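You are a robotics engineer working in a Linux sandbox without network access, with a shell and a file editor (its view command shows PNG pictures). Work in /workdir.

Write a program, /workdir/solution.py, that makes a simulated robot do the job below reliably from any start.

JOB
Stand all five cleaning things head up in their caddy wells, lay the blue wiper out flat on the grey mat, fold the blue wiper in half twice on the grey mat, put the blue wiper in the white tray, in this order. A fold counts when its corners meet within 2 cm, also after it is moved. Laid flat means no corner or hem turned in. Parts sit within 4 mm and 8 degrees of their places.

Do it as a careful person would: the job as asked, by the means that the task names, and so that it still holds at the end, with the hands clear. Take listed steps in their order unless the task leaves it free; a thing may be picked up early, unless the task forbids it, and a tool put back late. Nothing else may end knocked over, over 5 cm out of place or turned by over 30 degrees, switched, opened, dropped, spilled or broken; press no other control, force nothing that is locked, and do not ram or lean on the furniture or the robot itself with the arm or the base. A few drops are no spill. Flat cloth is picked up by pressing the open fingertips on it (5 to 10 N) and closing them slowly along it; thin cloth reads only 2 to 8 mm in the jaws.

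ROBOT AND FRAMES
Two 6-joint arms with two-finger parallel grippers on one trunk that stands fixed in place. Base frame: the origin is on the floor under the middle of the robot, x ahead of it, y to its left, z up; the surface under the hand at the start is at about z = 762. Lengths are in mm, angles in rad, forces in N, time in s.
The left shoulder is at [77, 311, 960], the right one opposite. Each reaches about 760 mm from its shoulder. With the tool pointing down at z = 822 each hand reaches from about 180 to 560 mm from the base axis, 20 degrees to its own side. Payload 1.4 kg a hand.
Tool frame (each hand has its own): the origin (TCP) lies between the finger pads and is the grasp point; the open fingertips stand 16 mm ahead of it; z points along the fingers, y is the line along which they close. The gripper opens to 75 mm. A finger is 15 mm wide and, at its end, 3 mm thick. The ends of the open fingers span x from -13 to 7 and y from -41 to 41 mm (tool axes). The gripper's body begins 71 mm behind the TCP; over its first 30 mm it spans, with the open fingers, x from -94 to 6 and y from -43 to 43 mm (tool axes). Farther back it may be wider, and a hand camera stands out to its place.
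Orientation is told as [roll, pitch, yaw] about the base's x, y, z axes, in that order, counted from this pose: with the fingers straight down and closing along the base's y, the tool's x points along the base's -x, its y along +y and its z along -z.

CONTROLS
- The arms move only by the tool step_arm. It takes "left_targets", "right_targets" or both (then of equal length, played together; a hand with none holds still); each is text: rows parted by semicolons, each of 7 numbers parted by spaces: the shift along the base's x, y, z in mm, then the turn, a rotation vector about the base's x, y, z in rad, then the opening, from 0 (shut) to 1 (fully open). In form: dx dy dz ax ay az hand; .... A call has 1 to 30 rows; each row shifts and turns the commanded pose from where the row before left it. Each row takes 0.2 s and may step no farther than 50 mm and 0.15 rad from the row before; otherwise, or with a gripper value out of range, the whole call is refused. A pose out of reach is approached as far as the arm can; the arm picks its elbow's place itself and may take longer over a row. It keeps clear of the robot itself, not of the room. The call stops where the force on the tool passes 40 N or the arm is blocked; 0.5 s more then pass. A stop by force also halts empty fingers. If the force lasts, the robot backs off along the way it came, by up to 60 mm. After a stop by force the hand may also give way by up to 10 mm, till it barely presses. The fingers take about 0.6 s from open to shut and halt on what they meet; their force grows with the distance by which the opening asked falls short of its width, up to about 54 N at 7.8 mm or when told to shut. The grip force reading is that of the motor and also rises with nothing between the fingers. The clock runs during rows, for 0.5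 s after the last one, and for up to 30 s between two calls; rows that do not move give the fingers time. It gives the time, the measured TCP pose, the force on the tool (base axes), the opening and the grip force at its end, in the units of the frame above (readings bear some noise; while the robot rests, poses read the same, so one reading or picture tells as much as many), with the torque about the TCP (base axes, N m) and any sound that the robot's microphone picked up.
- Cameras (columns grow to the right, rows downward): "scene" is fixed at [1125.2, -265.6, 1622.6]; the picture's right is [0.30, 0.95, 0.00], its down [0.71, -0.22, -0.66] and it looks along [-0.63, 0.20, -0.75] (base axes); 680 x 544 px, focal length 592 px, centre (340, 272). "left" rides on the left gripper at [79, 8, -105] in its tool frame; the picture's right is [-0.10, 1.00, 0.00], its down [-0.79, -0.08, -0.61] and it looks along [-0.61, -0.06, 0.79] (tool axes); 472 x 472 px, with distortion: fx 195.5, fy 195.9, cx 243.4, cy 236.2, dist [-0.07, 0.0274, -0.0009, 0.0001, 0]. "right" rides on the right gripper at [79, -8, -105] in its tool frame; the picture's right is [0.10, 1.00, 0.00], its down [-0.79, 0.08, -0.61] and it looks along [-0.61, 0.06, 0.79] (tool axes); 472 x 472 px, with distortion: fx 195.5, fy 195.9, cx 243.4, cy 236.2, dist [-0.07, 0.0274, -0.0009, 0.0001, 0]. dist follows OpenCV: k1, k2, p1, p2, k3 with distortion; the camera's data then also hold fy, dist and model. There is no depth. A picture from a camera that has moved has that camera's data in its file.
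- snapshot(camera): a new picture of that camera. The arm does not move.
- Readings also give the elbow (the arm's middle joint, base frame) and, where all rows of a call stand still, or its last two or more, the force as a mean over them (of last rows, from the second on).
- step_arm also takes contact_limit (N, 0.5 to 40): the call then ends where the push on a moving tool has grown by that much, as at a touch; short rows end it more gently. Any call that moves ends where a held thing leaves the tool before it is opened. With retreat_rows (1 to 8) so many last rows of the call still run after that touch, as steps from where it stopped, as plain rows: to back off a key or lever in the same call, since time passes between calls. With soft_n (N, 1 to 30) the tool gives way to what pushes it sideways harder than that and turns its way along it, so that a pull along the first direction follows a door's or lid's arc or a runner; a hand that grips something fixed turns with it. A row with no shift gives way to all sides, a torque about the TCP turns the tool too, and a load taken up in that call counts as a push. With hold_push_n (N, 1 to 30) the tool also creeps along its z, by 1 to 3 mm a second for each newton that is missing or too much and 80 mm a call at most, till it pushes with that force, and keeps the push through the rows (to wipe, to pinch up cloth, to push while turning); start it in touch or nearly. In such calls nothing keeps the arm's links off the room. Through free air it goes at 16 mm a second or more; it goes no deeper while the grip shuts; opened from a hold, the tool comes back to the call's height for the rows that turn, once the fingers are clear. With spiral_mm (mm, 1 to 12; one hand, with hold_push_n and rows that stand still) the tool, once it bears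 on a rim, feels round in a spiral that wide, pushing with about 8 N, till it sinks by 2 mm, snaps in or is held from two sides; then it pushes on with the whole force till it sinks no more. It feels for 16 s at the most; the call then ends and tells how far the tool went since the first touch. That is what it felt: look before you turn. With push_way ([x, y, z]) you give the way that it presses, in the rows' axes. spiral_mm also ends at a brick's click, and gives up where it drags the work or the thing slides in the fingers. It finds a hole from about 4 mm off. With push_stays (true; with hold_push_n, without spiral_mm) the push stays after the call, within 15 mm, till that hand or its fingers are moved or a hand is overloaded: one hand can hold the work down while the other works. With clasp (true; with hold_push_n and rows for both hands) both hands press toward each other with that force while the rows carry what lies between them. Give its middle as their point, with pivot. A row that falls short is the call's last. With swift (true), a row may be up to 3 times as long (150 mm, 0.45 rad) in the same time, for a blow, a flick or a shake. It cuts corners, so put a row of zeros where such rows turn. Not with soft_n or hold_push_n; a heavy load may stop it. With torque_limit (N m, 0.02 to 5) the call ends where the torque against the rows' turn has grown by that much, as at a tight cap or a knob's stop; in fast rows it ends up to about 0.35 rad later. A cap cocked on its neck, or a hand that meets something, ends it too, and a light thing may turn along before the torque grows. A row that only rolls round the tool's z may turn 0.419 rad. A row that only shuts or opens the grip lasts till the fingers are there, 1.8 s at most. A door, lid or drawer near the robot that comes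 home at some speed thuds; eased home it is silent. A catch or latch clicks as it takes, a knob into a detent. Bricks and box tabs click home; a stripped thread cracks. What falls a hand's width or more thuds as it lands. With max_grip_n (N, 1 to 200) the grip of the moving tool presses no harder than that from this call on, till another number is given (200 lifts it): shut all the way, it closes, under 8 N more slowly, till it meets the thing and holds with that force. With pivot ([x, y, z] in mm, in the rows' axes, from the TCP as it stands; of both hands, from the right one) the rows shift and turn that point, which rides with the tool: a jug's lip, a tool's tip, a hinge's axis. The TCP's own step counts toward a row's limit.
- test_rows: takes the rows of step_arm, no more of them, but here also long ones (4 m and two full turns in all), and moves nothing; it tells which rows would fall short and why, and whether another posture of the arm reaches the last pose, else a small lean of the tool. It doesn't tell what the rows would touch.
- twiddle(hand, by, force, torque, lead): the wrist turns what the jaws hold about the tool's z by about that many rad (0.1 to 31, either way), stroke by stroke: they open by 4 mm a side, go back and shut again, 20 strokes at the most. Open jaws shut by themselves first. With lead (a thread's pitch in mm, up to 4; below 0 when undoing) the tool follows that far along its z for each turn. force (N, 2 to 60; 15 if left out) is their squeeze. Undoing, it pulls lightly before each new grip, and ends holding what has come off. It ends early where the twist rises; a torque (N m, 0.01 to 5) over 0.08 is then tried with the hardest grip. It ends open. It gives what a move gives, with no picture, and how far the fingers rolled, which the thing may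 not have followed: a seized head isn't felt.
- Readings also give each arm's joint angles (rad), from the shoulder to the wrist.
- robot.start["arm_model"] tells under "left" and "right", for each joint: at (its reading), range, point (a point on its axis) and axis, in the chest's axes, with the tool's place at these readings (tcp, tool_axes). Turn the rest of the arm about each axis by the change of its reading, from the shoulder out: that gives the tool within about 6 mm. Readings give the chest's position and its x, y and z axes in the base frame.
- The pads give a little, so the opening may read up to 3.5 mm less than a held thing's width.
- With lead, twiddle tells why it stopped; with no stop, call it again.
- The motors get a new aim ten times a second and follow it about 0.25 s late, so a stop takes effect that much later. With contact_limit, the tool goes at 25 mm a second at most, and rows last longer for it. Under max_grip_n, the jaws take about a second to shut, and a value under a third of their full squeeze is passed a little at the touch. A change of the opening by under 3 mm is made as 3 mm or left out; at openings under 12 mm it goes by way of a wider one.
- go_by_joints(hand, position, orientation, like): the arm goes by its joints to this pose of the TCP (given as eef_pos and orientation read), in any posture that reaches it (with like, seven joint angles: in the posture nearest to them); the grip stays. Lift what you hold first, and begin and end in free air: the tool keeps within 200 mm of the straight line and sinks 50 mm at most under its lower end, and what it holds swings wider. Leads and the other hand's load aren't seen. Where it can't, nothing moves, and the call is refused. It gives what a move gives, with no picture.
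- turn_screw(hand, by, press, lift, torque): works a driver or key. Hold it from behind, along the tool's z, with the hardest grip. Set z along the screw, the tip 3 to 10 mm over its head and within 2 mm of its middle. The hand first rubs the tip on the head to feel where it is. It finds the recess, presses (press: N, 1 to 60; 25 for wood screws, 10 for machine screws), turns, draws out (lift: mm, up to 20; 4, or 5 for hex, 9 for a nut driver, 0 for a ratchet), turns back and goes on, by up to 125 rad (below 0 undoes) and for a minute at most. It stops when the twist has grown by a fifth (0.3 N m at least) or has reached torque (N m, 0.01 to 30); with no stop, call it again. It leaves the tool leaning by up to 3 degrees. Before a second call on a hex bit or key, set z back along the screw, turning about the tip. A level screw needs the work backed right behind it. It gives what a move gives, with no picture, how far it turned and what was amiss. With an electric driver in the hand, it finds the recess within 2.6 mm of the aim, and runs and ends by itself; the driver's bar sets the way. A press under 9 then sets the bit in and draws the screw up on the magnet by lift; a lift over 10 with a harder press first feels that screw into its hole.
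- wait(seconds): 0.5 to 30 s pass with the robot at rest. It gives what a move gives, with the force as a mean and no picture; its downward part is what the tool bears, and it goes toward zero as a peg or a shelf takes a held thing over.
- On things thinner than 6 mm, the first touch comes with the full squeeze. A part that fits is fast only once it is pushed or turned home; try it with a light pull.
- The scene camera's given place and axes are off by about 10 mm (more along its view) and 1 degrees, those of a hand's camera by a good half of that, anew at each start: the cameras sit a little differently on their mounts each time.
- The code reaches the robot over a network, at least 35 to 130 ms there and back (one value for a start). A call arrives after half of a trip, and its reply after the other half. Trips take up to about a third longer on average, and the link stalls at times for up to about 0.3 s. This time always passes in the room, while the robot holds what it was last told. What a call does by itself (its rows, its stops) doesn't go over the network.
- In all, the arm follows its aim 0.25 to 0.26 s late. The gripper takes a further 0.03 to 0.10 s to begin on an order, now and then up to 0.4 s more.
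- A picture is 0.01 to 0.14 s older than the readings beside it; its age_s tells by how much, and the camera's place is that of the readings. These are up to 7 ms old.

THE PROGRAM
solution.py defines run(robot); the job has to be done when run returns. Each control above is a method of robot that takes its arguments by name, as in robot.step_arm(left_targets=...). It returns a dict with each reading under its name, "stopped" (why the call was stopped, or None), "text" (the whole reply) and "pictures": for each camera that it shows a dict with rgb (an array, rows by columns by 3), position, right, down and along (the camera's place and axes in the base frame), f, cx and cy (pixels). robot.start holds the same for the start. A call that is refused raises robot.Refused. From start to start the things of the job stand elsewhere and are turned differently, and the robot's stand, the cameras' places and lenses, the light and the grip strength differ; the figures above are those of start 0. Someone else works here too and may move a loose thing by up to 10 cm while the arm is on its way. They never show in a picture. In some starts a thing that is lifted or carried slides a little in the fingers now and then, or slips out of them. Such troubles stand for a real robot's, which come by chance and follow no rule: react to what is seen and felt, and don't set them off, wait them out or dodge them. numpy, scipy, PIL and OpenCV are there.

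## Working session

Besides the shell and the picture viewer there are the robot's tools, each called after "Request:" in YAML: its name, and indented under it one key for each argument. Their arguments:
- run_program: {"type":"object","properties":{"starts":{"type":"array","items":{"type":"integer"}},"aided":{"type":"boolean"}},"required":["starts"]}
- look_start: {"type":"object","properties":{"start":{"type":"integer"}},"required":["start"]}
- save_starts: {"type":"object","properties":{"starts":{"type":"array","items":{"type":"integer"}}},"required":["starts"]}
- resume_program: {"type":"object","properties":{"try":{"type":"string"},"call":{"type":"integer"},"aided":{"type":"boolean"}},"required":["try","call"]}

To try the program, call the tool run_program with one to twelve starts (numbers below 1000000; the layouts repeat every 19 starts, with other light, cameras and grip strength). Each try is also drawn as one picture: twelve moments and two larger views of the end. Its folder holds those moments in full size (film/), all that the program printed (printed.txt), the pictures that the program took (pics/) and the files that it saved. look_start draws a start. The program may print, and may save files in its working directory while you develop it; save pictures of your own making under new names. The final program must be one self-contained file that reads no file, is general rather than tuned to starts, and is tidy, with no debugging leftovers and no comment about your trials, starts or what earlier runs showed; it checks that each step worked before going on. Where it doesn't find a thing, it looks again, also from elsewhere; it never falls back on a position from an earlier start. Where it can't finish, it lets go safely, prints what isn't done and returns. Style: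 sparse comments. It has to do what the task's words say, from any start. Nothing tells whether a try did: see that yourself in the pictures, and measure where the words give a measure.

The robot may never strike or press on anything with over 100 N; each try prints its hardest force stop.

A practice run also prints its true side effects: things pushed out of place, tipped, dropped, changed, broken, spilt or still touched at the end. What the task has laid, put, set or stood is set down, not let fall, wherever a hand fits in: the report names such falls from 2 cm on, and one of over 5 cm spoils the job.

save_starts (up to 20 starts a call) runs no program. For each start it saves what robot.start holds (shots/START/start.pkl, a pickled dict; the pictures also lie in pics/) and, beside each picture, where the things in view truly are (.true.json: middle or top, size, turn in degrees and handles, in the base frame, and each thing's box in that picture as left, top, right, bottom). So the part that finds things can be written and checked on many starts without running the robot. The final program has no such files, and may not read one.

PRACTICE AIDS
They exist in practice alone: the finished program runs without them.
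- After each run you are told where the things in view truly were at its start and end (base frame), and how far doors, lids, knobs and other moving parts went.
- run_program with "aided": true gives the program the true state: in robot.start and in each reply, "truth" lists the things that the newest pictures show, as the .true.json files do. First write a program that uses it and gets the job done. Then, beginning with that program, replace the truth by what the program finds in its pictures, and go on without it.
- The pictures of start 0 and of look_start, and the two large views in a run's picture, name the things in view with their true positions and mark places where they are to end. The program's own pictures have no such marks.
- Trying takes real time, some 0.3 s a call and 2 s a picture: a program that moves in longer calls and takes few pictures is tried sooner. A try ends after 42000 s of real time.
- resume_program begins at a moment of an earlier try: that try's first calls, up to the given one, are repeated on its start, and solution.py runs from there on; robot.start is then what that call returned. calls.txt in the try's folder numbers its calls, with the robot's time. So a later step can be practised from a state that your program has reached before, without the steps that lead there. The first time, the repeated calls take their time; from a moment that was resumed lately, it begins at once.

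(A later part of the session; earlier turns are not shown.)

```bash
cd /workdir; cat src/shape.py src/models.py src/arm.py src/space.py
```

```text
class Shape:
    """A stack of round or oblong sections along z: (foot, top, half size at foot, at top, colour)."""

    def __init__(self, sections, step=3.0, beside=None):
        self.sections, self.step, self.beside = sections, step, beside
        self.round = np.isscalar(sections[0][2])
        self.length = max(section[1] for section in sections)
        self.radius = max(norm(np.atleast_1d(half)) for section in sections for half in section[2:4])
        self.edges = []
        for foot, top, low, high, colour in sections:
            if colour:
                self.add_solid(self.ring(low, foot), self.ring(high, top), colour)

    def ring(self, half, z):
        if self.round:
            angles = np.arange(40) * np.pi / 20
            return np.c_[half * np.cos(angles), half * np.sin(angles), np.full(40, z)]
        return np.c_[np.array([[1, -1], [1, 1], [-1, 1], [-1, -1]]) * half, np.full(4, z)]

    def add_edge(self, a, b, faces, colour):
        count = max(1, round(norm(b - a) / self.step))
        for f in (np.arange(count) + 0.5) / count:
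            self.edges.append((a + f * (b - a), unit(b - a), *faces, min(1.0, norm(b - a) / self.step), colour))
        self.table = None

    def add_solid(self, low, high, colour):
        sides = unit(np.cross(np.roll(low, -1, 0) - low, high - low))
        for k, side in enumerate(sides):
            after = (k + 1) % len(low)
            self.add_edge(low[k], low[after], (side, -Z, side - Z), colour)
            self.add_edge(high[k], high[after], (side, Z, side + Z), colour)
            self.add_edge(low[k], high[k], (side, sides[k - 1], side + sides[k - 1]), colour)

    def add_rim(self, ring, colour, hole=False):
        """The border of a level face: an edge from whichever side above it is seen."""
        for a, b in zip(ring, np.roll(ring, -1, 0)):
            self.add_edge(a, b, (Z, -Z, np.cross(b - a, -Z if hole else Z)), colour)

    def gap(self, local):
        """Distance of points from the surface, below zero inside."""
        gaps = []
        for foot, top, low, high, _ in self.sections:
            f = np.clip((local[..., 2] - foot) / (top - foot), 0, 1)
            if self.round:
                across = [np.hypot(local[..., 0], local[..., 1]) - (low + f * (high - low))]
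            else:
                across = [np.abs(local[..., k]) - (low[k] + f * (high[k] - low[k])) for k in (0, 1)]
            parts = np.array(across + [np.maximum(foot - local[..., 2], local[..., 2] - top)])
            gaps.append(np.sqrt((np.maximum(parts, 0) ** 2).sum(0)) + np.minimum(parts.max(0), 0))
        return np.min(gaps, 0)

    def outline(self, eye):
        """Points of the outline seen from eye, with tangent, outward direction, weight and colour."""
        if self.table is None:
            self.table = [np.array(column) for column in zip(*self.edges)]
        point, tangent, first, second, out, weight, colour = self.table
        toward = unit(eye - point)
        keep = ((first * toward).sum(1) > 0) != ((second * toward).sum(1) > 0)
        return point[keep], tangent[keep], unit(out[keep]), weight[keep], colour[keep]


class Body:
    """A shape at a pose, with the covariance of that pose (None where it is taken as known)."""

    def __init__(self, shape, T=None, spread=None):
        self.shape, self.pose, self.spread = shape, T, spread
        self.found = self.share = 0.0

    def gap(self, points):
        return self.shape.gap(apply(inv(self.pose), points))


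def spread_of(shift, turn):
    return np.diag(np.r_[np.broadcast_to(shift, 3), np.radians(np.broadcast_to(turn, 3))] ** 2)


def hidden(points, eye, solids):
    out = np.zeros(len(points), bool)
    if len(points) and solids:
        runs = np.r_[np.arange(2, 30, 3.0), np.arange(30, 220, 6.0)]
        along = points[:, None] + unit(eye - points)[:, None] * runs[:, None]
        for solid in solids:
            out |= solid.gap(along).min(1) < -0.3
    return out


def find_edges(view, pixels, normals, colours, reach, beside):
    """Searches along each normal for the place where its colour ends."""
    offsets = np.arange(-reach - 3, reach + 3.01, 0.5)
    profile = view.sample(pixels[:, None] + normals[:, None] * offsets[:, None])
    width = len(offsets) - 12
    part = lambda shift: profile[:, 6 + shift:6 + shift + width]
    inner, outer = (part(-3) + part(-4)) / 2, (part(3) + part(4)) / 2
    slope = np.linalg.norm(part(1) - part(-1), axis=2)
    score = np.zeros(slope.shape)
    for colour in set(colours):
        rows = colours == colour
        other = likeness(outer[rows], beside) if beside else 1 - likeness(outer[rows], colour)
        if colour == "slate":
            other = np.maximum(other, np.clip((inner[rows].sum(2) / (outer[rows].sum(2) + 1) - 1.1) * 4, 0, 1))
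        score[rows] = likeness(inner[rows], colour) * other
    score *= slope / (slope + 0.06 * inner.max(2) + 3) * np.exp(-0.4 * (offsets[6:-6] / reach) ** 2)
    score[:, 1:-1] *= (slope[:, 1:-1] >= slope[:, :-2]) & (slope[:, 1:-1] >= slope[:, 2:])
    best = score[:, 1:-1].argmax(1) + 1
    rows = np.arange(len(pixels))
    before, peak, after = (slope[rows, best + k] for k in (-1, 0, 1))
    found = offsets[6:-6][best] + 0.25 * (before - after) / np.minimum(before - 2 * peak + after, -1e-3)
    found = pixels + normals * found[:, None]
    return found, (score[rows, best] > 0.15) & view.shows(found)


def match_outline(view, body, reach, solids):
    point, tangent, out, weight, colour = body.shape.outline(apply(inv(body.pose), view.eye))
    world = apply(body.pose, point)
    pixels = view.project(world)
    keep = view.shows(pixels)
    keep[keep] = ~hidden(world[keep], view.eye, solids)
    if not keep.any():
        return None
    point, world, pixels, weight = point[keep], world[keep], pixels[keep], weight[keep]
    tangent = view.project(world + 0.1 * tangent[keep] @ body.pose[:3, :3].T) - pixels
    normal = unit(np.c_[tangent[:, 1], -tangent[:, 0]])
    outward = view.project(world + 0.1 * out[keep] @ body.pose[:3, :3].T) - pixels
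    normal *= np.where((outward * normal).sum(1) < 0, -1, 1)[:, None]
    weight = weight * np.minimum(np.linalg.norm(tangent, axis=1) * 10 * body.shape.step / 3, 1.5)
    found, good = find_edges(view, pixels, normal, colour[keep], reach, body.shape.beside)
    return point[good], found[good], normal[good], weight[good], weight.sum()


def align(views, bodies, reaches=(8, 4, 2, 2), others=()):
    """Moves the uncertain cameras and bodies until the outlines lie on the pictures' edges."""
    free = [item for item in (*views, *bodies) if item.spread is not None]
    slot = {id(item): slice(6 * k, 6 * k + 6) for k, item in enumerate(free)}
    start = [item.pose for item in free]
    prior = np.zeros((6 * len(free),) * 2)
    for item in free:
        prior[slot[id(item)], slot[id(item)]] = np.linalg.inv(item.spread)
    x = np.zeros(len(prior))
    solids = [body for body in (*bodies, *others) if body.shape.length > 3]
    for reach in reaches:
        matches = [(view, body, match_outline(view, body, reach, solids)) for view in views for body in bodies]
        matches = [match for match in matches if match[2] is not None]
        for scale in (reach / 2, reach / 4, reach / 5):
            info, pull = np.zeros_like(prior), np.zeros_like(x)
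            tally = {id(body): [0.0, 1e-6] for body in bodies}
            for view, body, (point, found, normal, weight, total) in matches:
                world = apply(body.pose, point)
                pixels = view.project(world)
                miss = ((pixels - found) * normal).sum(1)
                slope = np.stack([((view.project(world + 0.1 * a) - pixels) * normal).sum(1) * 10 for a in (X, Y, Z)], 1)
                J = np.zeros((len(point), len(x)))
                for item, sign in ((view, -1), (body, 1)):
                    if id(item) in slot:
                        J[:, slot[id(item)]] = sign * np.c_[slope, np.cross(world - item.pose[:3, 3], slope)]
                w = weight / (1 + (miss / max(scale, 0.5)) ** 2) ** 2 / (0.7 + 0.3 * reach) ** 2 * 2
                info += J.T @ (J * w[:, None])
                pull += J.T @ (w * miss)
                tally[id(body)][0] += weight[np.abs(miss) < 1.2].sum()
                tally[id(body)][1] += total
            if free:
                x -= np.linalg.solve(info + prior, pull + prior @ x)
            for item, first in zip(free, start):
                item.pose = nudged(first, x[slot[id(item)]])
    for body in bodies:
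        body.found, body.share = tally[id(body)][0], tally[id(body)][0] / tally[id(body)][1]
    for item in free:
        item.info = info[slot[id(item)], slot[id(item)]]
TABLE, MAT_TOP = 760.0, 761.2
MAT_HALF = vec(195.3, 200.3)
CADDY_HALF, CADDY_TOP = (106.0, 29.0), 34.2
# Each well's place along the caddy and its half size.
WELLS = {"alcohol dispenser": (-76.0, 22.5), "swab tube": (-24.0, 15.5), "flux pen": (14.0, 7.9),
         "board brush": (48.0, (10.7, 6.7)), "gel bottle": (86.0, 11.7)}
SHAPES = {
    "alcohol dispenser": Shape([(0, 34.7, 22.2, 22.2, "white"), (34.7, 60.3, 22, 22, "green"),
                                (60.3, 64, 22.2, 22.2, "white"), (64, 72, 22.2, 15, "white"),
                                (72, 86, 14, 14, None), (86, 92, 15, 18, None)]),
    "swab tube": Shape([(0, 35, 15, 15, "frosted"), (35, 67.8, 15.2, 15.2, "orange"), (67.8, 71, 15, 15, None),
                        (71, 85, 15.5, 15.5, "orange")]),
    "flux pen": Shape([(0.5, 88.3, 7.5, 7.5, "yellow"), (88.3, 119, 7.5, 6.7, "black")]),
    "board brush": Shape([(0, 98, (10, 5), (10, 5), "black"), (98, 109.5, (10, 5), (10, 5), None),
                          (109.5, 128, (9.3, 5), (9.3, 5), "bristle")]),
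    "gel bottle": Shape([(0, 32.7, 11, 11, "blue"), (32.7, 54.9, 11.3, 11.3, "white"), (54.9, 62.7, 11, 8.3, "blue"),
                         (62.7, 73.2, 6.7, 6.7, "white"), (73.2, 88, 3, 2, None)]),
}


def mat_shape():
    shape = Shape([(-2, 0, MAT_HALF, MAT_HALF, None)], step=9, beside="table")
    shape.add_rim(shape.ring(MAT_HALF, 0), "mat")
    return shape


def caddy_shape():
    shape = Shape([(0, CADDY_TOP, CADDY_HALF, CADDY_HALF, None)], step=4)
    shape.add_rim(shape.ring(CADDY_HALF, CADDY_TOP), "slate")
    for place, half in WELLS.values():
        shape.add_rim(Shape([(0, 1, half, half, None)]).ring(half, CADDY_TOP) + place * X, "slate", hole=True)
    return shape


MAT, CADDY = mat_shape(), caddy_shape()
TRAY = Shape([(0, 25, (109, 109), (110, 110), "tray")], step=8)
BEAM = Body(Shape([(0, 62, (160, 434), (160, 434), None)]), pose((0, 0, 794)))
FINGERTIP = vec(5.1, 39.1, 16.0)
# A finger is a triangular plate. Along the tool's z: its far edge and its half thickness.
FINGER = [(13.5, -9, 2), (8, -13, 2.5), (1, -19, 3.2), (-7, -26, 4.2), (-16, -35, 5.6), (-27, -48, 7.7),
          (-40, -66, 10.2), (-58, -94, 13.5)]


def hand_balls(gap):
    """Balls (x, y, z, radius) that fill the hand, in the tool frame."""
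    balls = [(x, way * (gap / 2 + r), z, r) for z, edge, r in FINGER for way in (-1, 1)
             for x in np.linspace(edge + r, 7 - r, 5)]
    balls += [(x, y, -87, 18) for x in (-82, -57, -32, -8) for y in (-28, 0, 28)]
    balls += [(-44, 0, z, 31) for z in (-110, -140, -170, -200)]
    return np.array(balls + [(5, 0, -123, 7), (25, 0, -123, 7), (45, 0, -123, 7), (81, 0, -121, 23)], float)


class Arm:
    """One arm, with a model of how its true pose departs from the readings, learned from its camera."""

    # Joint offsets, base shift and turn, camera shift and turn, sag, play.
    USUAL = np.r_[np.zeros(10), np.radians(-0.6), np.zeros(7), np.radians([0.05, 0.08, 0.4, 0.21, 0.17])]
    DOUBT = np.r_[np.radians([0.5, 0.5, 0.8, 4, 3, 4]), 18, 10, 4, np.radians([0.25, 0.6, 1.2]),
                  4, 4, 9, np.radians([0.45] * 3), np.radians([0.03, 0.06, 0.2, 0.15, 0.12])]
    STIFFNESS = vec(80, 80, 80, 10, 10, 10)

    def __init__(self, start, side):
        self.side, self.sign = side, 1 if side == "left" else -1
        self.chain = Chain(start, side)
        self.error, self.doubt = self.USUAL.copy(), np.diag(self.DOUBT ** 2)
        self.sightings, self.tips = [], []
        self.opening = 1.0
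        self.take(start)
        self.command = self.reading
        self.mount = inv(self.reading) @ View(start["pictures"][side]).told
        self.calibrate()

    def take(self, reply):
        get = lambda key: np.array(reply[f"{self.side}_{key}"], float)
        self.reading = pose(get("eef_pos"), Rotation.from_euler("xyz", get("orientation")).as_matrix() @ TOOL_DOWN)
        self.joints = self.chain.inverse(self.reading)
        self.force, self.gap, self.squeeze = get("contact_force"), float(get("finger_gap")), float(get("finger_force"))

    def slack(self, q, error):
        loads = self.chain.loads(q)
        slack = error[:6] + loads * np.r_[0, error[18:21], 0, 0]
        return slack + np.tanh(loads * 10) * np.r_[0, 0, 0, error[21:23], 0]

    def footing(self, error):
        return nudged(pose(self.chain.base), error[6:12]) @ pose(-self.chain.base)

    def tool_at(self, q, error=None):
        error = self.error if error is None else error
        return self.footing(error) @ self.chain.forward(q + self.slack(q, error))

    def true_mount(self, error=None):
        return self.mount @ nudged(np.eye(4), (self.error if error is None else error)[12:18])

    def joints_for(self, T):
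        q = self.chain.inverse(inv(self.footing(self.error)) @ T)
        return q - self.slack(q - self.slack(q, self.error), self.error)

    def pushing(self, T, force):
        """The aim at which the soft joints make the tool, held up at T, push with this force."""
        q = self.joints_for(T)
        tool, points, axes = self.chain.frames(q)
        torques = (np.cross(apply(tool, 15 * Z) - points, force) * axes).sum(1) / 1000
        return self.tool_at(q + torques / self.STIFFNESS)

    def reaches(self, T, margin=0.04):
        return self.chain.margin(self.joints_for(np.asarray(T))) > margin

    def balls(self, T, gap=None):
        """Centres and radii of balls that fill the hand and the arm at tool poses T."""
        hand = hand_balls(self.gap if gap is None else gap)
        T = np.asarray(T)
        points = self.chain.frames(self.joints_for(T))[1]
        links = [points[..., j, :] * (1 - f) + points[..., j + 1, :] * f for j in (1, 2) for f in (0.2, 0.4, 0.6, 0.8, 1)]
        links = np.stack(links + [points[..., 4, :], points[..., 0, :]], -2) + self.error[6:9]
        centres = hand[:, :3] @ np.swapaxes(T[..., :3, :3], -1, -2) + T[..., None, :3, 3]
        return np.concatenate([centres, links], -2), np.r_[hand[:, 3], [44] * 10, 52, 50]

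    @property
    def pose(self):
        return self.tool_at(self.joints)

    @property
    def aim(self):
        return self.tool_at(self.chain.inverse(self.command))

    @property
    def tip(self):
        return apply(self.pose, 16 * Z)

    def camera_spread(self, q):
        camera = lambda error: self.tool_at(q, error) @ self.true_mount(error)
        now = camera(self.error)
        J = np.array([twist_between(now, camera(self.error + step)) for step in np.diag(self.DOUBT) * 0.01]).T
        J /= self.DOUBT * 0.01
        return J @ self.doubt @ J.T + spread_of(0.7, 0.15)

    def add_sighting(self, view, q):
        noise = spread_of(0.4, 0.1)
        values, vectors = np.linalg.eigh(view.info @ np.linalg.inv(np.eye(6) + noise @ view.info))
        self.sightings.append((q, view.pose, (vectors * np.sqrt(np.maximum(values, 0))).T))

    def add_fingertips(self, view):
        """Measures the points of the open fingers where they stand against the mat."""
        for way in (-1, 1):
            point = FINGERTIP * vec(1, way, 1)
            u, v = np.round(view.pixels(apply(inv(self.true_mount()), point))).astype(int)
            patch = view.image[v - 24:v + 25, u - 22:u + 23].mean(2)
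            dark = cv2.resize(patch, None, fx=4, fy=4, interpolation=cv2.INTER_CUBIC) < 0.68 * np.median(patch[:8])
            rows = np.flatnonzero(dark.any(1))
            if len(rows) and 8 < rows[0] < 170 and np.median(view.map("mat")[v - 24:v + 4, u - 22:u + 23]) > 0.7:
                columns = np.nonzero(dark[rows[0]:rows[0] + 8])[1]
                if np.ptp(columns) < 32:
                    apex = (vec(columns.mean(), rows[0] - 0.5) + 0.5) / 4 - 0.5 + (u - 22, v - 24)
                    self.tips.append((point, apex, view.pixels))

    def calibrate(self):
        # In the middle of its field the grasp point is read nearly right, however the hand is tilted.
        middle = tool_pose((400, 280 * self.sign, 850))
        blank = (self.chain.inverse(middle), np.eye(4), np.zeros((6, 6)))
        q, seen, roots = (np.array(column) for column in zip(blank, *self.sightings))

        def misses(scaled):
            error = self.USUAL + scaled * self.DOUBT
            mount, tools = self.true_mount(error), self.tool_at(q, error)
            cameras = tools @ mount
            turn = Rotation.from_matrix(cameras[:, :3, :3] @ seen[:, :3, :3].transpose(0, 2, 1)).as_rotvec()
            twist = np.c_[cameras[:, :3, 3] - seen[:, :3, 3], turn]
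            tips = [(pixels(apply(inv(mount), point)) - apex) / 0.6 for point, apex, pixels in self.tips]
            return np.r_[(roots @ twist[..., None]).ravel(), np.ravel(tips), (tools[0] - middle)[:3, 3] / 6, scaled]

        first = (self.error - self.USUAL) / self.DOUBT
        fit = optimize.least_squares(misses, first, loss="soft_l1", f_scale=2.5, max_nfev=15)
        self.error = self.USUAL + fit.x * self.DOUBT
        self.doubt = np.linalg.inv(fit.jac.T @ fit.jac + 0.1 * np.eye(len(first))) * np.outer(self.DOUBT, self.DOUBT)
def apart(first, second):
    """Least distance between two arms' balls, for each of their poses."""
    (a, ra), (b, rb) = ((centres[..., radii > 3.5, :], radii[radii > 3.5]) for centres, radii in (first, second))
    squares = (a ** 2).sum(-1)[..., None] + (b ** 2).sum(-1)[..., None, :] - 2 * a @ np.swapaxes(b, -1, -2)
    return (np.sqrt(np.maximum(squares, 0)) - ra[:, None] - rb).min((-1, -2))


def room(balls, solids):
    """Least distance of the balls from the robot's trunk and these bodies, for each pose."""
    centres, radii = balls
    gaps = [(BEAM.gap(centres[..., :-12, :]) - radii[:-12]).min(-1) - 8]
    for solid in solids:
        near = np.linalg.norm(centres - solid.pose[:3, 3], axis=-1) < radii + solid.shape.length + solid.shape.radius + 40
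        gap = np.full(near.shape, 200.0)
        gap[near] = solid.gap(centres[near])
        gaps.append((gap - radii).min(-1))
    return np.min(gaps, 0)


def at_tip(tip, yaw, lean=0.0, way=0.0):
    """The tool pose that has the fingertips at this point."""
    T = tool_pose(tip, yaw, lean, way)
    return shifted(T, -15 * T[:3, 2])


def stances(arm, tips, yaws, margin=0.1):
    """Poses along a path of the fingertips, leaning outward no more than the arm's reach asks."""
    tips = np.reshape(tips, (-1, 3))
    yaws = np.broadcast_to(yaws, len(tips))
    ways = [bearing(tip - arm.chain.base) for tip in tips]
    leans = np.arange(0, 1.5, 0.05)
    tried = np.array([[at_tip(tip, yaw, lean, way) for lean in leans] for tip, yaw, way in zip(tips, yaws, ways)])
    margins = arm.chain.margin(arm.joints_for(tried))
    least = leans[(np.minimum(margins, margin) - leans * 1e-3).argmax(1)]
    if len(tips) > 2:
        least = ndimage.uniform_filter1d(ndimage.maximum_filter1d(least, 3, mode="nearest"), 3, mode="nearest")
    return np.array([at_tip(*values) for values in zip(tips, yaws, least, ways)])
```

```bash
cd /workdir; cat src/rig.py exp_lib.py exp_cl.py
```

```text
class Trouble(Exception):
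    """Something that the current step can't cope with."""


def between(A, B, count):
    twist = twist_between(A, B)
    return [nudged(A, twist * (k + 1) / count) for k in range(count)]


def steps_for(A, B, speed):
    twist = twist_between(A, B)
    return max(1, int(np.ceil(max(norm(twist[:3]) / speed, norm(twist[3:]) * 335 / speed))))


def find_square(view, colour, half, z):
    """Pose of the level rectangle of this colour that stands out best from the table, with its score."""
    cell, best = 6.0, (-1.0, None)
    ticks = np.arange(-150, 151) * cell
    for yaw in np.radians(np.arange(-45, 45, 5)):
        frame = pose((450, 0, z), rot(yaw * Z))
        points = apply(frame, np.stack(np.meshgrid(ticks, ticks, [0], indexing="ij"), -1)[:, :, 0])
        own, table = (view.evidence(points, name)[0] for name in (colour, "table"))
        inner, outer = (tuple(np.round(2 * (np.array(half)[::-1] + more) / cell).astype(int) | 1) for more in (-3, 20))
        total = lambda image, size: cv2.boxFilter(image, -1, size, normalize=False, borderType=cv2.BORDER_CONSTANT)
        ring = (total(table - own, outer) - total(table - own, inner)) / (np.prod(outer) - np.prod(inner))
        score = (total(own - table, inner) / np.prod(inner) + ring) / 2
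        at = np.unravel_index(score.argmax(), score.shape)
        if score[at] > best[0]:
            best = (float(score[at]), pose(points[at], frame[:3, :3]))
    return best


class Rig:
    """The robot: motion in true poses, and pictures with true camera poses."""

    def __init__(self, robot):
        self.robot = robot
        self.arms = {side: Arm(robot.start, side) for side in SIDES}
        self.left, self.right = self.arms["left"], self.arms["right"]
        self.gains = {camera: vec(1.06, 1, 1) for camera in ("scene", *SIDES)}
        self.scene_pose = self.mat = None
        self.reply = robot.start

    def other(self, arm):
        return self.right if arm is self.left else self.left

    def note(self, reply):
        self.reply = reply
        for arm in self.arms.values():
            arm.take(reply)

    def wait(self, seconds):
        self.note(self.robot.wait(seconds=seconds))

    def play(self, paths, openings=None, **options):
        """Plays one row for each true pose; False if the robot stopped or fell short."""
        count = max(len(path) for path in paths.values())
        commands, grips = {}, {}
        for arm, path in paths.items():
            path = np.array(list(path) + [path[-1]] * (count - len(path)))
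            joints = arm.joints_for(path)
            if (arm.chain.margin(joints) < min(-0.03, arm.chain.margin(arm.joints) - 0.03)).any():
                raise Trouble(f"a move lies beyond the {arm.side} arm's reach")
            commands[arm] = arm.chain.forward(joints)
            grips[arm] = np.broadcast_to((openings or {}).get(arm, arm.opening), count)
        rows = {arm: [] for arm in paths}
        for k in range(count):
            before = {arm: commands[arm][k - 1] if k else arm.command for arm in paths}
            parts = max(steps_for(before[arm], commands[arm][k], 49) for arm in paths)
            for arm in paths:
                twist = twist_between(before[arm], commands[arm][k]) / parts
                twist[np.abs(twist) < vec(*[0.02] * 3, *[1e-4] * 3)] = 0
                rows[arm] += [np.r_[twist, grips[arm][k]]] * parts
        for first in range(0, len(rows[arm]), 30):
            batch = {arm: rows[arm][first:first + 30] for arm in paths}
            text = {arm.side + "_targets": ";".join(" ".join(f"{v:.5f}" for v in row) for row in batch[arm]) for arm in paths}
            self.note(self.robot.step_arm(**text, **options))
            stopped = self.reply["stopped"] or any("out of reach" in key for key in self.reply)
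            for arm in paths:
                arm.opening = batch[arm][-1][6]
                for row in batch[arm]:
                    arm.command = nudged(arm.command, row[:6])
                if stopped or "hold_push_n" in options or "soft_n" in options:
                    arm.command = arm.reading
            if stopped:
                log("stopped", self.reply["stopped"], [self.reply[key] for key in self.reply if "out of reach" in key])  #DBG
                return False
        return True

    def move(self, goals, speed=40, openings=None, rest=0, **options):
        """Straight moves, together, through one pose or a list of poses for each arm."""
        stops = {arm: [arm.aim] + list(np.reshape(goal, (-1, 4, 4))) for arm, goal in goals.items()}
        paths = {arm: [] for arm in goals}
        for k in range(1, len(next(iter(stops.values())))):
            count = max(steps_for(way[k - 1], way[k], speed) for way in stops.values())
            for arm, way in stops.items():
                paths[arm] += between(way[k - 1], way[k], count)
        return self.play({arm: path + path[-1:] * rest for arm, path in paths.items()}, openings, **options)

    def swing(self, arm, goal, openings=None):
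        """A move along which the joints turn evenly."""
        path = self.joint_path(arm, arm.aim, goal)
        return self.play({arm: path}, openings)

    def joint_path(self, arm, start, goal, speed=42):
        first, last = arm.joints_for(np.array([start, goal]))
        rough = arm.tool_at(np.linspace(first, last, 7))
        count = max(steps_for(a, b, speed / 6) for a, b in zip(rough, rough[1:]))
        return arm.tool_at(np.linspace(first, last, count + 1)[1:])

    def grip(self, openings, rows=1, **options):
        still = {arm: [arm.aim] * rows for arm in openings}
        ramps = {arm: np.linspace(arm.opening, value, rows + 1)[1:] for arm, value in openings.items()}
        return self.play(still, ramps, **options)

    def look(self, camera, picture=None):
        picture = picture or self.robot.snapshot(camera=camera)["pictures"][camera]
        view = View(picture, self.gains[camera])
        view.name = camera
        if camera in self.arms:
            arm = self.arms[camera]
            view.pose = arm.pose @ arm.true_mount()
        elif self.scene_pose is not None:
            view.pose = self.scene_pose
        record(self, view, picture)  #DBG
        return view

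    def balance(self, view):
        ticks = np.linspace(-0.9, 0.9, 25)
        points = apply(self.mat.pose, np.stack(np.meshgrid(*np.outer(MAT_HALF, ticks), [0]), -1).reshape(-1, 3))
        pixels = view.project(points)
        colours = view.sample(pixels[view.shows(pixels)])
        colours = colours[likeness(colours, "white") > 0.1]
        if len(colours) > 40:
            grey = np.median(colours, 0)
            self.gains[view.name] = self.gains[view.name] * (140 if view.name == "scene" else grey[1]) / grey

    def find_mat(self):
        """Finds the mat, which then is the landmark for all cameras."""
        view = self.look("scene")
        score, place = find_square(view, "white", MAT_HALF, MAT_TOP)
        self.mat = Body(MAT, place, spread_of((15, 15, 0.01), (0.001, 0.001, 4)))
        self.balance(view)
        view = self.look("scene")
        view.spread = spread_of(10, 0.7)
        align([view], [self.mat], (14, 8, 4, 2, 2))
        self.mat.spread, self.scene_pose = None, view.pose
        return score > 0.3 and self.mat.share > 0.5

    def learn(self, arm):
        """Takes a picture with the hand's camera and improves the arm's model from the mat in it."""
        view = self.look(arm.side)
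        self.register(arm, view)
        return view

    def register(self, arm, view):
        view.spread = arm.camera_spread(arm.joints)
        doubt = np.sqrt(np.diag(view.spread))
        reach = min(40, 3 + 2 * doubt[:3].max() + 450 * doubt[3:].max())
        told = view.pose
        if not arm.sightings:
            view.pose = shifted(told, self.mat.pose[:3, 3] - find_square(view, "white", MAT_HALF, MAT_TOP)[1][:3, 3])
        align([view], [self.mat], [r for r in (40, 28, 18, 12, 8, 5) if r <= 1.4 * reach] + [3, 2, 2])
        view.spread = None
        log("register", arm.side, "reach %.0f found %.0f share %.2f" % (reach, self.mat.found, self.mat.share),  #DBG
            twist_between(told, view.pose) * vec(1, 1, 1, 57.3, 57.3, 57.3))  #DBG
        if self.mat.found < 50 or self.mat.share < 0.45:
            view.pose = told
            return False
        if not self.left.sightings + self.right.sightings:
            # The hand knows its place better than the scene camera knows the mat's.
            shift = (arm.reading - view.pose @ inv(arm.mount))[:3, 3] * vec(1, 1, 0)
            view.pose, self.mat.pose, self.scene_pose = (shifted(T, shift) for T in (view.pose, self.mat.pose, self.scene_pose))
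        arm.add_sighting(view, arm.joints)
        arm.calibrate()
        return True

    def calibrate(self, arm):
        """Shows the mat to the hand's camera from several postures."""
        centre, side = self.mat.pose[:3, 3], arm.sign
        looks = [(-20, 20, 235, 0.0, 0.15, 0.0), (10, 110, 200, -0.9, 0.3, -0.6), (30, -40, 180, 0.7, 0.35, 0.0),
                 (110, 90, 190, -1.5, 0.55, 0.0), (-70, 120, 170, -0.5, 0.5, -1.6), (-60, 10, 240, 0.2, 0.55, 0.2),
                 (-40, 170, 230, -1.3, 0.3, 1.0)]
        for x, y, z, yaw, lean, way in looks:
            place = centre + vec(x, y * side, z)
            place[0] = max(place[0], 350)
            for back in range(0, 200, 20):
                goal = tool_pose(place - back * unit((place - arm.chain.base) * vec(1, 1, 0)), yaw * side, lean, way * side)
                if arm.reaches(goal, 0.08):
                    self.swing(arm, goal, {arm: 1.0})
                    self.wait(0.5)
                    view = self.look(arm.side)
                    if self.register(arm, view):
                        if len(arm.sightings) == 1:
                            self.balance(view)
                        arm.add_fingertips(view)
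                    break
        if len(arm.sightings) < 3:
            raise Trouble(f"the {arm.side} hand's camera could not be calibrated on the mat")
        arm.calibrate()

    def park(self, arm):
        self.swing(arm, tool_pose((270, 440 * arm.sign, 1010), 0.5 * arm.sign, 0.15, 0.6 * arm.sign))
def setup(robot):
    if RESUME: return restore(robot)[0]
    rig=Rig(Spy(robot)); rig.find_mat()
    rig.park(rig.left)
    for arm in (rig.right,rig.left):
        rig.calibrate(arm); e=arm.error
        log(arm.side,len(arm.sightings),len(arm.tips),np.degrees(e[:6]),e[6:9],np.degrees(e[9:12]),e[12:15],np.degrees(e[15:18]))
        rig.park(arm)
    checkpoint(rig,'cal')
    return rig
def fixed(rig,p):
    c=np.array(next(t for t in rig.robot.start['truth'] if t['name']=='grey mat')['top']); c[2]=MAT_TOP
    return apply(rig.mat.pose@inv(pose(c)),p)
def wiper(rig,tag=''):
    STATE['tag']=tag
    v=rig.look('scene'); t=truth(rig,'blue wiper')
    if t:
        c=fixed(rig,np.array(t['own_corners'])); t=dict(t,own=c,mid=fixed(rig,t['centre']))
        log(tag,'open',t['lies_open'],'top',t['top_z'],'own',np.round(c).astype(int).tolist(),'sides',np.linalg.norm(c-np.roll(c,1,0),axis=1))
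    return t
def run(robot):
    import traceback
    rig=setup(robot)
    try: main(rig)
    except Exception: log(traceback.format_exc()[-700:]); print('EXCEPTION')
    dump(rig)
def pinch_poses(arm,point,inward):
    out=[]
    for yaw in inward+np.radians(np.arange(0,360,15)):
        for lean in (0,0.1,0.2,0.3,0.4,0.5,0.6,-0.1,-0.2,-0.3,-0.4):
            T=at_tip(point,yaw,lean,yaw)
            if arm.reaches(np.array([T,shifted(T,70*Z)]),0.1).all():
                out.append((abs(wrap(yaw-inward,np.pi))+0.3*abs(wrap(yaw-inward))/np.pi+abs(lean),yaw,T)); break
    return sorted(out,key=lambda o:o[0])
def press(rig,grasps,force=8.5):
    rig.move({a:T for a,T in grasps.items()},8)
    rig.move({a:a.pushing(T,-force*Z) for a,T in grasps.items()},8)
    for a in grasps: log('pressed',a.side,a.tip-tip_of(grasps[a]),a.force)
def pinch(rig,grasps,width=45,look=True):
    STATE['tag']='pinch'
    for arm,T in grasps.items(): rig.swing(arm,shifted(T,70*Z),{arm:width/75})
    rig.move({a:shifted(T,10*Z) for a,T in grasps.items()},25)
    press(rig,grasps)
    if look:
        for a in grasps: rig.look(a.side)
    rig.grip({a:0.0 for a in grasps},6)
    rig.move({a:shifted(T,25*Z) for a,T in grasps.items()},12)
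    for a in grasps: log('lift',a.side,a.tip,a.force,'GAP',a.gap,a.squeeze)
    if look:
        for a in grasps: rig.look(a.side)
    return all(a.gap>0.5 for a in grasps)
def tip_of(T): return apply(T,15*Z)
def yaw_of(T):
    z=T[:3,2]; axis=np.cross(z,-Z); R=rot(unit(axis)*np.arctan2(norm(axis),-z[2]))@T[:3,:3]
    return bearing(-R[:,0])
def carry(rig,ways,yaws=None,speed=25,**options):
    """ways: arm -> list of tip points"""
    ways={a:np.array([tip_of(a.aim),*w]) for a,w in ways.items()}
    steps=np.max([np.linalg.norm(np.diff(w,axis=0),axis=1) for w in ways.values()],0)+1e-3
    at=np.r_[0,np.cumsum(steps)]; n=max(1,int(np.ceil(at[-1]/speed))); s=np.linspace(0,at[-1],n+1)
    paths={}
    for a,w in ways.items():
        tips=np.stack([np.interp(s,at,w[:,k]) for k in range(3)],1)
        y0=yaw_of(a.aim); radial=bearing(tips[0]-a.chain.base); y0=radial+wrap(y0-radial)
        y=np.linspace(y0,y0 if not yaws else yaws[a],n+1)
        paths[a]=stances(a,tips,y)[1:]
    return rig.play(paths,**options)
def pair_poses(rig,spots):
    """spots: arm -> (point,inward)"""
    R,L=rig.right,rig.left
    turn=wrap(np.pi/2-bearing(spots[L][0]-spots[R][0]))
    opts={}
    for a in (R,L):
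        o=[]
        for cost,yaw,T in pinch_poses(a,*spots[a]):
            end=wrap(yaw+turn)*-a.sign
            o.append((cost+0.7*abs(end-np.clip(end,-0.5,0.7)),T))
        opts[a]=sorted(o,key=lambda x:x[0])[:12]
    bl=L.balls(np.array([o[1] for o in opts[L]]),36); br=R.balls(np.array([o[1] for o in opts[R]]),36)
    gaps=apart((bl[0][:,None],bl[1]),(br[0][None],br[1]))
    cost=np.array([o[0] for o in opts[L]])[:,None]+np.array([o[0] for o in opts[R]])[None]+100*(gaps<20)
    i,j=np.unravel_index(cost.argmin(),cost.shape); log('pair cost',cost[i,j],'gap',gaps[i,j])
    g={L:opts[L][i][1],R:opts[R][j][1]}
    ends={a:np.clip(wrap(yaw_of(g[a])+turn)*-a.sign,-0.5,0.7)*-a.sign for a in g}
    return g,ends
def spread_by(rig,ks,t,tag='',inset=22,width=45):
    R,L=rig.right,rig.left; m=rig.mat.pose[:3,3]; own=t['own']
    g={}
    for arm,k in zip((R,L),ks):
        inward=bearing(t['mid']-own[k]); p=own[k]+heading(inward)*inset; p[2]=MAT_TOP
        g[arm]=(p,inward)
    g,ends=pair_poses(rig,g); log([(a.side,yaw_of(g[a]),ends[a]) for a in g])
    if not pinch(rig,g,width): return
    sep=norm(R.tip-L.tip); log('sep',sep)
    c=vec(480,m[1],1090)
    carry(rig,{a:[tip_of(a.aim)+120*Z,c+Y*a.sign*min(sep,230)/2] for a in (R,L)},ends,30)
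    for w in range(240,400,20):
        carry(rig,{a:[c+Y*a.sign*w/2] for a in (R,L)})
        got=norm(R.tip-L.tip); log('w',w,got,R.force,L.force,R.gap,L.gap)
        if w-got>14: break
    wiper(rig,'hang'); checkpoint(rig,'hang',w=got)
    w=got
    xf=m[0]+160
    carry(rig,{a:[vec(xf,m[1]+a.sign*w/2,1070)] for a in (R,L)}); wiper(rig,'far')
    carry(rig,{a:[vec(xf-x,m[1]+a.sign*w/2,z) for x,z in ((40,1035),(150,920),(260,810),(300,772))] for a in (R,L)},speed=20); wiper(rig,'down')
    rig.grip({R:0.4,L:0.4},3); wiper(rig,'open'); rig.move({a:shifted(a.aim,60*Z) for a in (R,L)}); 
    for a in (R,L): rig.park(a)
    t=wiper(rig,'laid'); checkpoint(rig,'laid')
    return t
def trial(rig,arm,p,yaw,width,push,rows=6,tag='',lean=None,lift=30):
    STATE['tag']=None
    p=vec(p[0],p[1],MAT_TOP)
    T=next(T for T in (at_tip(p,yaw,l,yaw) for l in ((0,0.1,-0.1,0.2,-0.2,0.3,-0.3,0.4,0.5) if lean is None else (lean,))) if arm.reaches(np.array([T,shifted(T,50*Z)]),0.06).all())
    rig.swing(arm,shifted(T,45*Z),{arm:width/75}); rig.move({arm:shifted(T,8*Z)},25)
    depth=push/0.55-2
    rig.move({arm:shifted(T,-depth*Z)},8); a=(arm.tip-p,arm.force[2])
    STATE['tag']='t '+tag; rig.look(arm.side)
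    rig.grip({arm:0.0},rows); b=(arm.tip-p,arm.force[2],arm.gap)
    rig.move({arm:shifted(T,lift*Z)},12); rig.look(arm.side)
    log(tag,'w',width,'push',push,'rows',rows,'lean %.0f'%np.degrees(np.arccos(-T[2,2])),'pressed',*a,'shut',*b,'GAP',arm.gap)
    rig.move({arm:shifted(T,6*Z)},12); rig.grip({arm:width/75},3); rig.move({arm:shifted(T,45*Z)})
def hem_grasps(rig,cr,cl,body,along=20,inside=6):
    """corners for right and left hand, body: a point of the cloth's body"""
    R,L=rig.right,rig.left
    u=unit((cl-cr)*vec(1,1,0)); n=np.cross(Z,u); n*=np.sign(n@(body-cr))
    g={}
    for arm,c,s in ((R,cr,1),(L,cl,-1)):
        p=c+s*u*along+n*inside; p[2]=MAT_TOP; g[arm]=(p,bearing(n))
    return pair_poses(rig,g)
def stretch(rig,c,w0):
    R,L=rig.right,rig.left
    for w in np.arange(w0,420,20):
        carry(rig,{a:[c+Y*a.sign*w/2] for a in (R,L)})
        got=norm(R.tip-L.tip)
        if w-got>12: break
    log('w',w,got,R.gap,L.gap)
    return got
def lay(rig,w,way,xend,H=290,zend=767):
    R,L=rig.right,rig.left; m=rig.mat.pose[:3,3]
    pts=[(370,H+12),(330,H-18),(190,H-170),(100,H-250),(60,20),(0,zend-MAT_TOP)]
    P=lambda a,d,h:vec(np.clip(xend-way*d,240,680),m[1]+a.sign*w/2,MAT_TOP+h)
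    carry(rig,{a:[P(a,*pts[0])] for a in (R,L)}); wiper(rig,'far')
    carry(rig,{a:[P(a,*p) for p in pts[1:3]] for a in (R,L)},speed=20); wiper(rig,'mid')
    carry(rig,{a:[P(a,*p) for p in pts[3:]] for a in (R,L)},speed=20); wiper(rig,'down')
    STATE['tag']='down'; rig.look('right')
    rig.grip({R:0.12,L:0.12},2); wiper(rig,'down'); rig.look('right')
    rig.play({a:between(a.aim,shifted(a.aim,Y*a.sign*45),6) for a in (R,L)},{a:np.linspace(0.18,0.5,6) for a in (R,L)}); rig.look('right')
    rig.move({a:shifted(a.aim,60*Z) for a in (R,L)}); 
    for a in (R,L): rig.park(a)
    t=wiper(rig,'laid'); checkpoint(rig,'laid')
    return t
def fixed_pinch(arm,p,yaw,leans):
    p=vec(p[0],p[1],MAT_TOP)
    return next(T for T in (at_tip(p,yaw,l,yaw) for l in leans) if arm.reaches(np.array([T,shifted(T,70*Z)]),0.06).all())
def finish(rig,tag='laid'):
    R,L=rig.right,rig.left
    for a in (R,L):
        if a.tip[2]<850: carry(rig,{a:[tip_of(a.aim)+60*Z]})
    for a in (R,L): rig.park(a)
    t=wiper(rig,tag); checkpoint(rig,tag); return t

def glide(rig,g,shifts,speed=15,**o):
    paths={}
    for a in g:
        out=[]
        for d in shifts:
            T=shifted(g[a],np.array(d,float)); way=bearing(T[:3,3]-a.chain.base)
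            for lean in np.arange(0,1,0.05):
                U=pose(T[:3,3],rot(lean*np.cross(heading(way),Z))@T[:3,:3]); U=shifted(U,tip_of(T)-tip_of(U))
                if a.reaches(U,0.08): break
            out.append(U)
        paths[a]=out
    rig.move(paths,speed,**o)
def pairs(t):
    c=t['own']; d=c[:,None]-c[None]; log('corner distances 3d',np.linalg.norm(d,axis=2)[np.triu_indices(4,1)],'xy',np.linalg.norm(d[...,:2],axis=2)[np.triu_indices(4,1)])
def edge_pose(arm,edge,out,width,outside,tilt):
    """closing across the edge; the outer finger `outside` beyond it; tilt>0: fingers point inward"""
    res=[]
    for s in (1,-1):
        yaw=bearing(out)+s*np.pi/2
        for lean in (0,0.1,0.2,0.3,0.4,-0.1,-0.2):
            T=tool_pose((0,0,0),yaw,lean,yaw); T[:3,:3]=rot(tilt*np.cross(-out,Z))@T[:3,:3]
            y=T[:3,1]*np.sign(T[:3,1]@out)
            T[:3,3]=vec(*(edge+out*outside)[:2],MAT_TOP)-y*width/2-15*T[:3,2]
            if arm.reaches(np.array([T,shifted(T,70*Z)]),0.08).all(): res.append((abs(lean)+0.1*abs(arm.joints_for(T)[5]),T)); break
    return min(res,key=lambda r:r[0])[1]
def find_edge(view,p,out):
    along=np.cross(Z,out); d=np.arange(-40,40,0.5)
    pts=vec(p[0],p[1],MAT_TOP+1.5)+d[:,None,None]*out+np.arange(-12,12.1,2)[:,None]*along
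    e=view.evidence(pts,'wiper')[0]; k=np.flatnonzero((e>0.5).mean(1)>0.3)
    return vec(p[0],p[1],MAT_TOP)+out*d[k[-1]]
def edge_pinch(rig,spots,width=50,outside=10,tilt=0.12,force=8.5,rows=6,share=0):
    STATE['tag']='pinch'; g={}
    for a,(p,out) in spots.items():
        T=edge_pose(a,p,out,width,outside,tilt); rig.swing(a,shifted(T,60*Z),{a:width/75})
        e=find_edge(rig.look(a.side),p,out); log('edge shift',(e-p)@out); spots[a]=(e,out)
        g[a]=edge_pose(a,e,out,width,outside,tilt)
    rig.move({a:shifted(T,12*Z) for a,T in g.items()},25)
    press(rig,g,force)
    for a in g: rig.look(a.side)
    if share:
        ends={a:shifted(T,-spots[a][1]*share*width/2) for a,T in g.items()}
        rig.play({a:[a.pushing(T,-force*Z) for T in between(g[a],ends[a],rows)] for a in g},{a:np.linspace(width/75,0,rows+1)[1:] for a in g})
        g=ends; rig.grip({a:0.0 for a in g})
    else: rig.grip({a:0.0 for a in g},rows)
    for a in g: log('shut',a.tip-tip_of(g[a]),a.force,a.gap); rig.look(a.side)
    rig.move({a:shifted(T,25*Z) for a,T in g.items()},12)
    for a in g: log('lift',a.side,a.tip,a.force,'GAP',a.gap,a.squeeze); rig.look(a.side)
    return g
def eased(a,T):
    way=bearing(T[:3,3]-a.chain.base)
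    for lean in np.arange(0,1,0.05):
        U=pose(T[:3,3],rot(lean*np.cross(heading(way),Z))@T[:3,:3]); U=shifted(U,tip_of(T)-tip_of(U))
        if a.reaches(U,0.08): break
    return U
def outline_box(rig,view,centre,half=260):
    a=np.arange(-half,half,1.0); P=np.stack(np.meshgrid(centre[0]+a,centre[1]+a,[MAT_TOP+3],indexing='ij'),-1)[:,:,0]
    m=(view.evidence(P,'wiper')[0]>0.5).astype(np.uint8); m=cv2.morphologyEx(m,cv2.MORPH_OPEN,np.ones((5,5),np.uint8))
    c=max(cv2.findContours(m,cv2.RETR_EXTERNAL,cv2.CHAIN_APPROX_NONE)[0],key=cv2.contourArea)
    b=cv2.boxPoints(cv2.minAreaRect(c)).astype(int)
    return P[b[:,1],b[:,0]]
def pat(rig,a,p,out,force=10,width=0):
    yaw=bearing(out); r=bearing(p-a.chain.base); yaw=r+wrap(yaw+np.pi/2-r,np.pi)
    T=eased(a,at_tip(vec(p[0],p[1],max(p[2],MAT_TOP)+3),yaw))
    rig.swing(a,eased(a,shifted(T,60*Z-out*25)),{a:width/75}); rig.look(a.side)
    rig.move({a:[shifted(T,25*Z-out*18),shifted(T,10*Z-out*5)]},10); press(rig,{a:T},force); rig.look(a.side); rig.wait(2)
    rig.move({a:shifted(T,40*Z)},10); rig.look(a.side)
```

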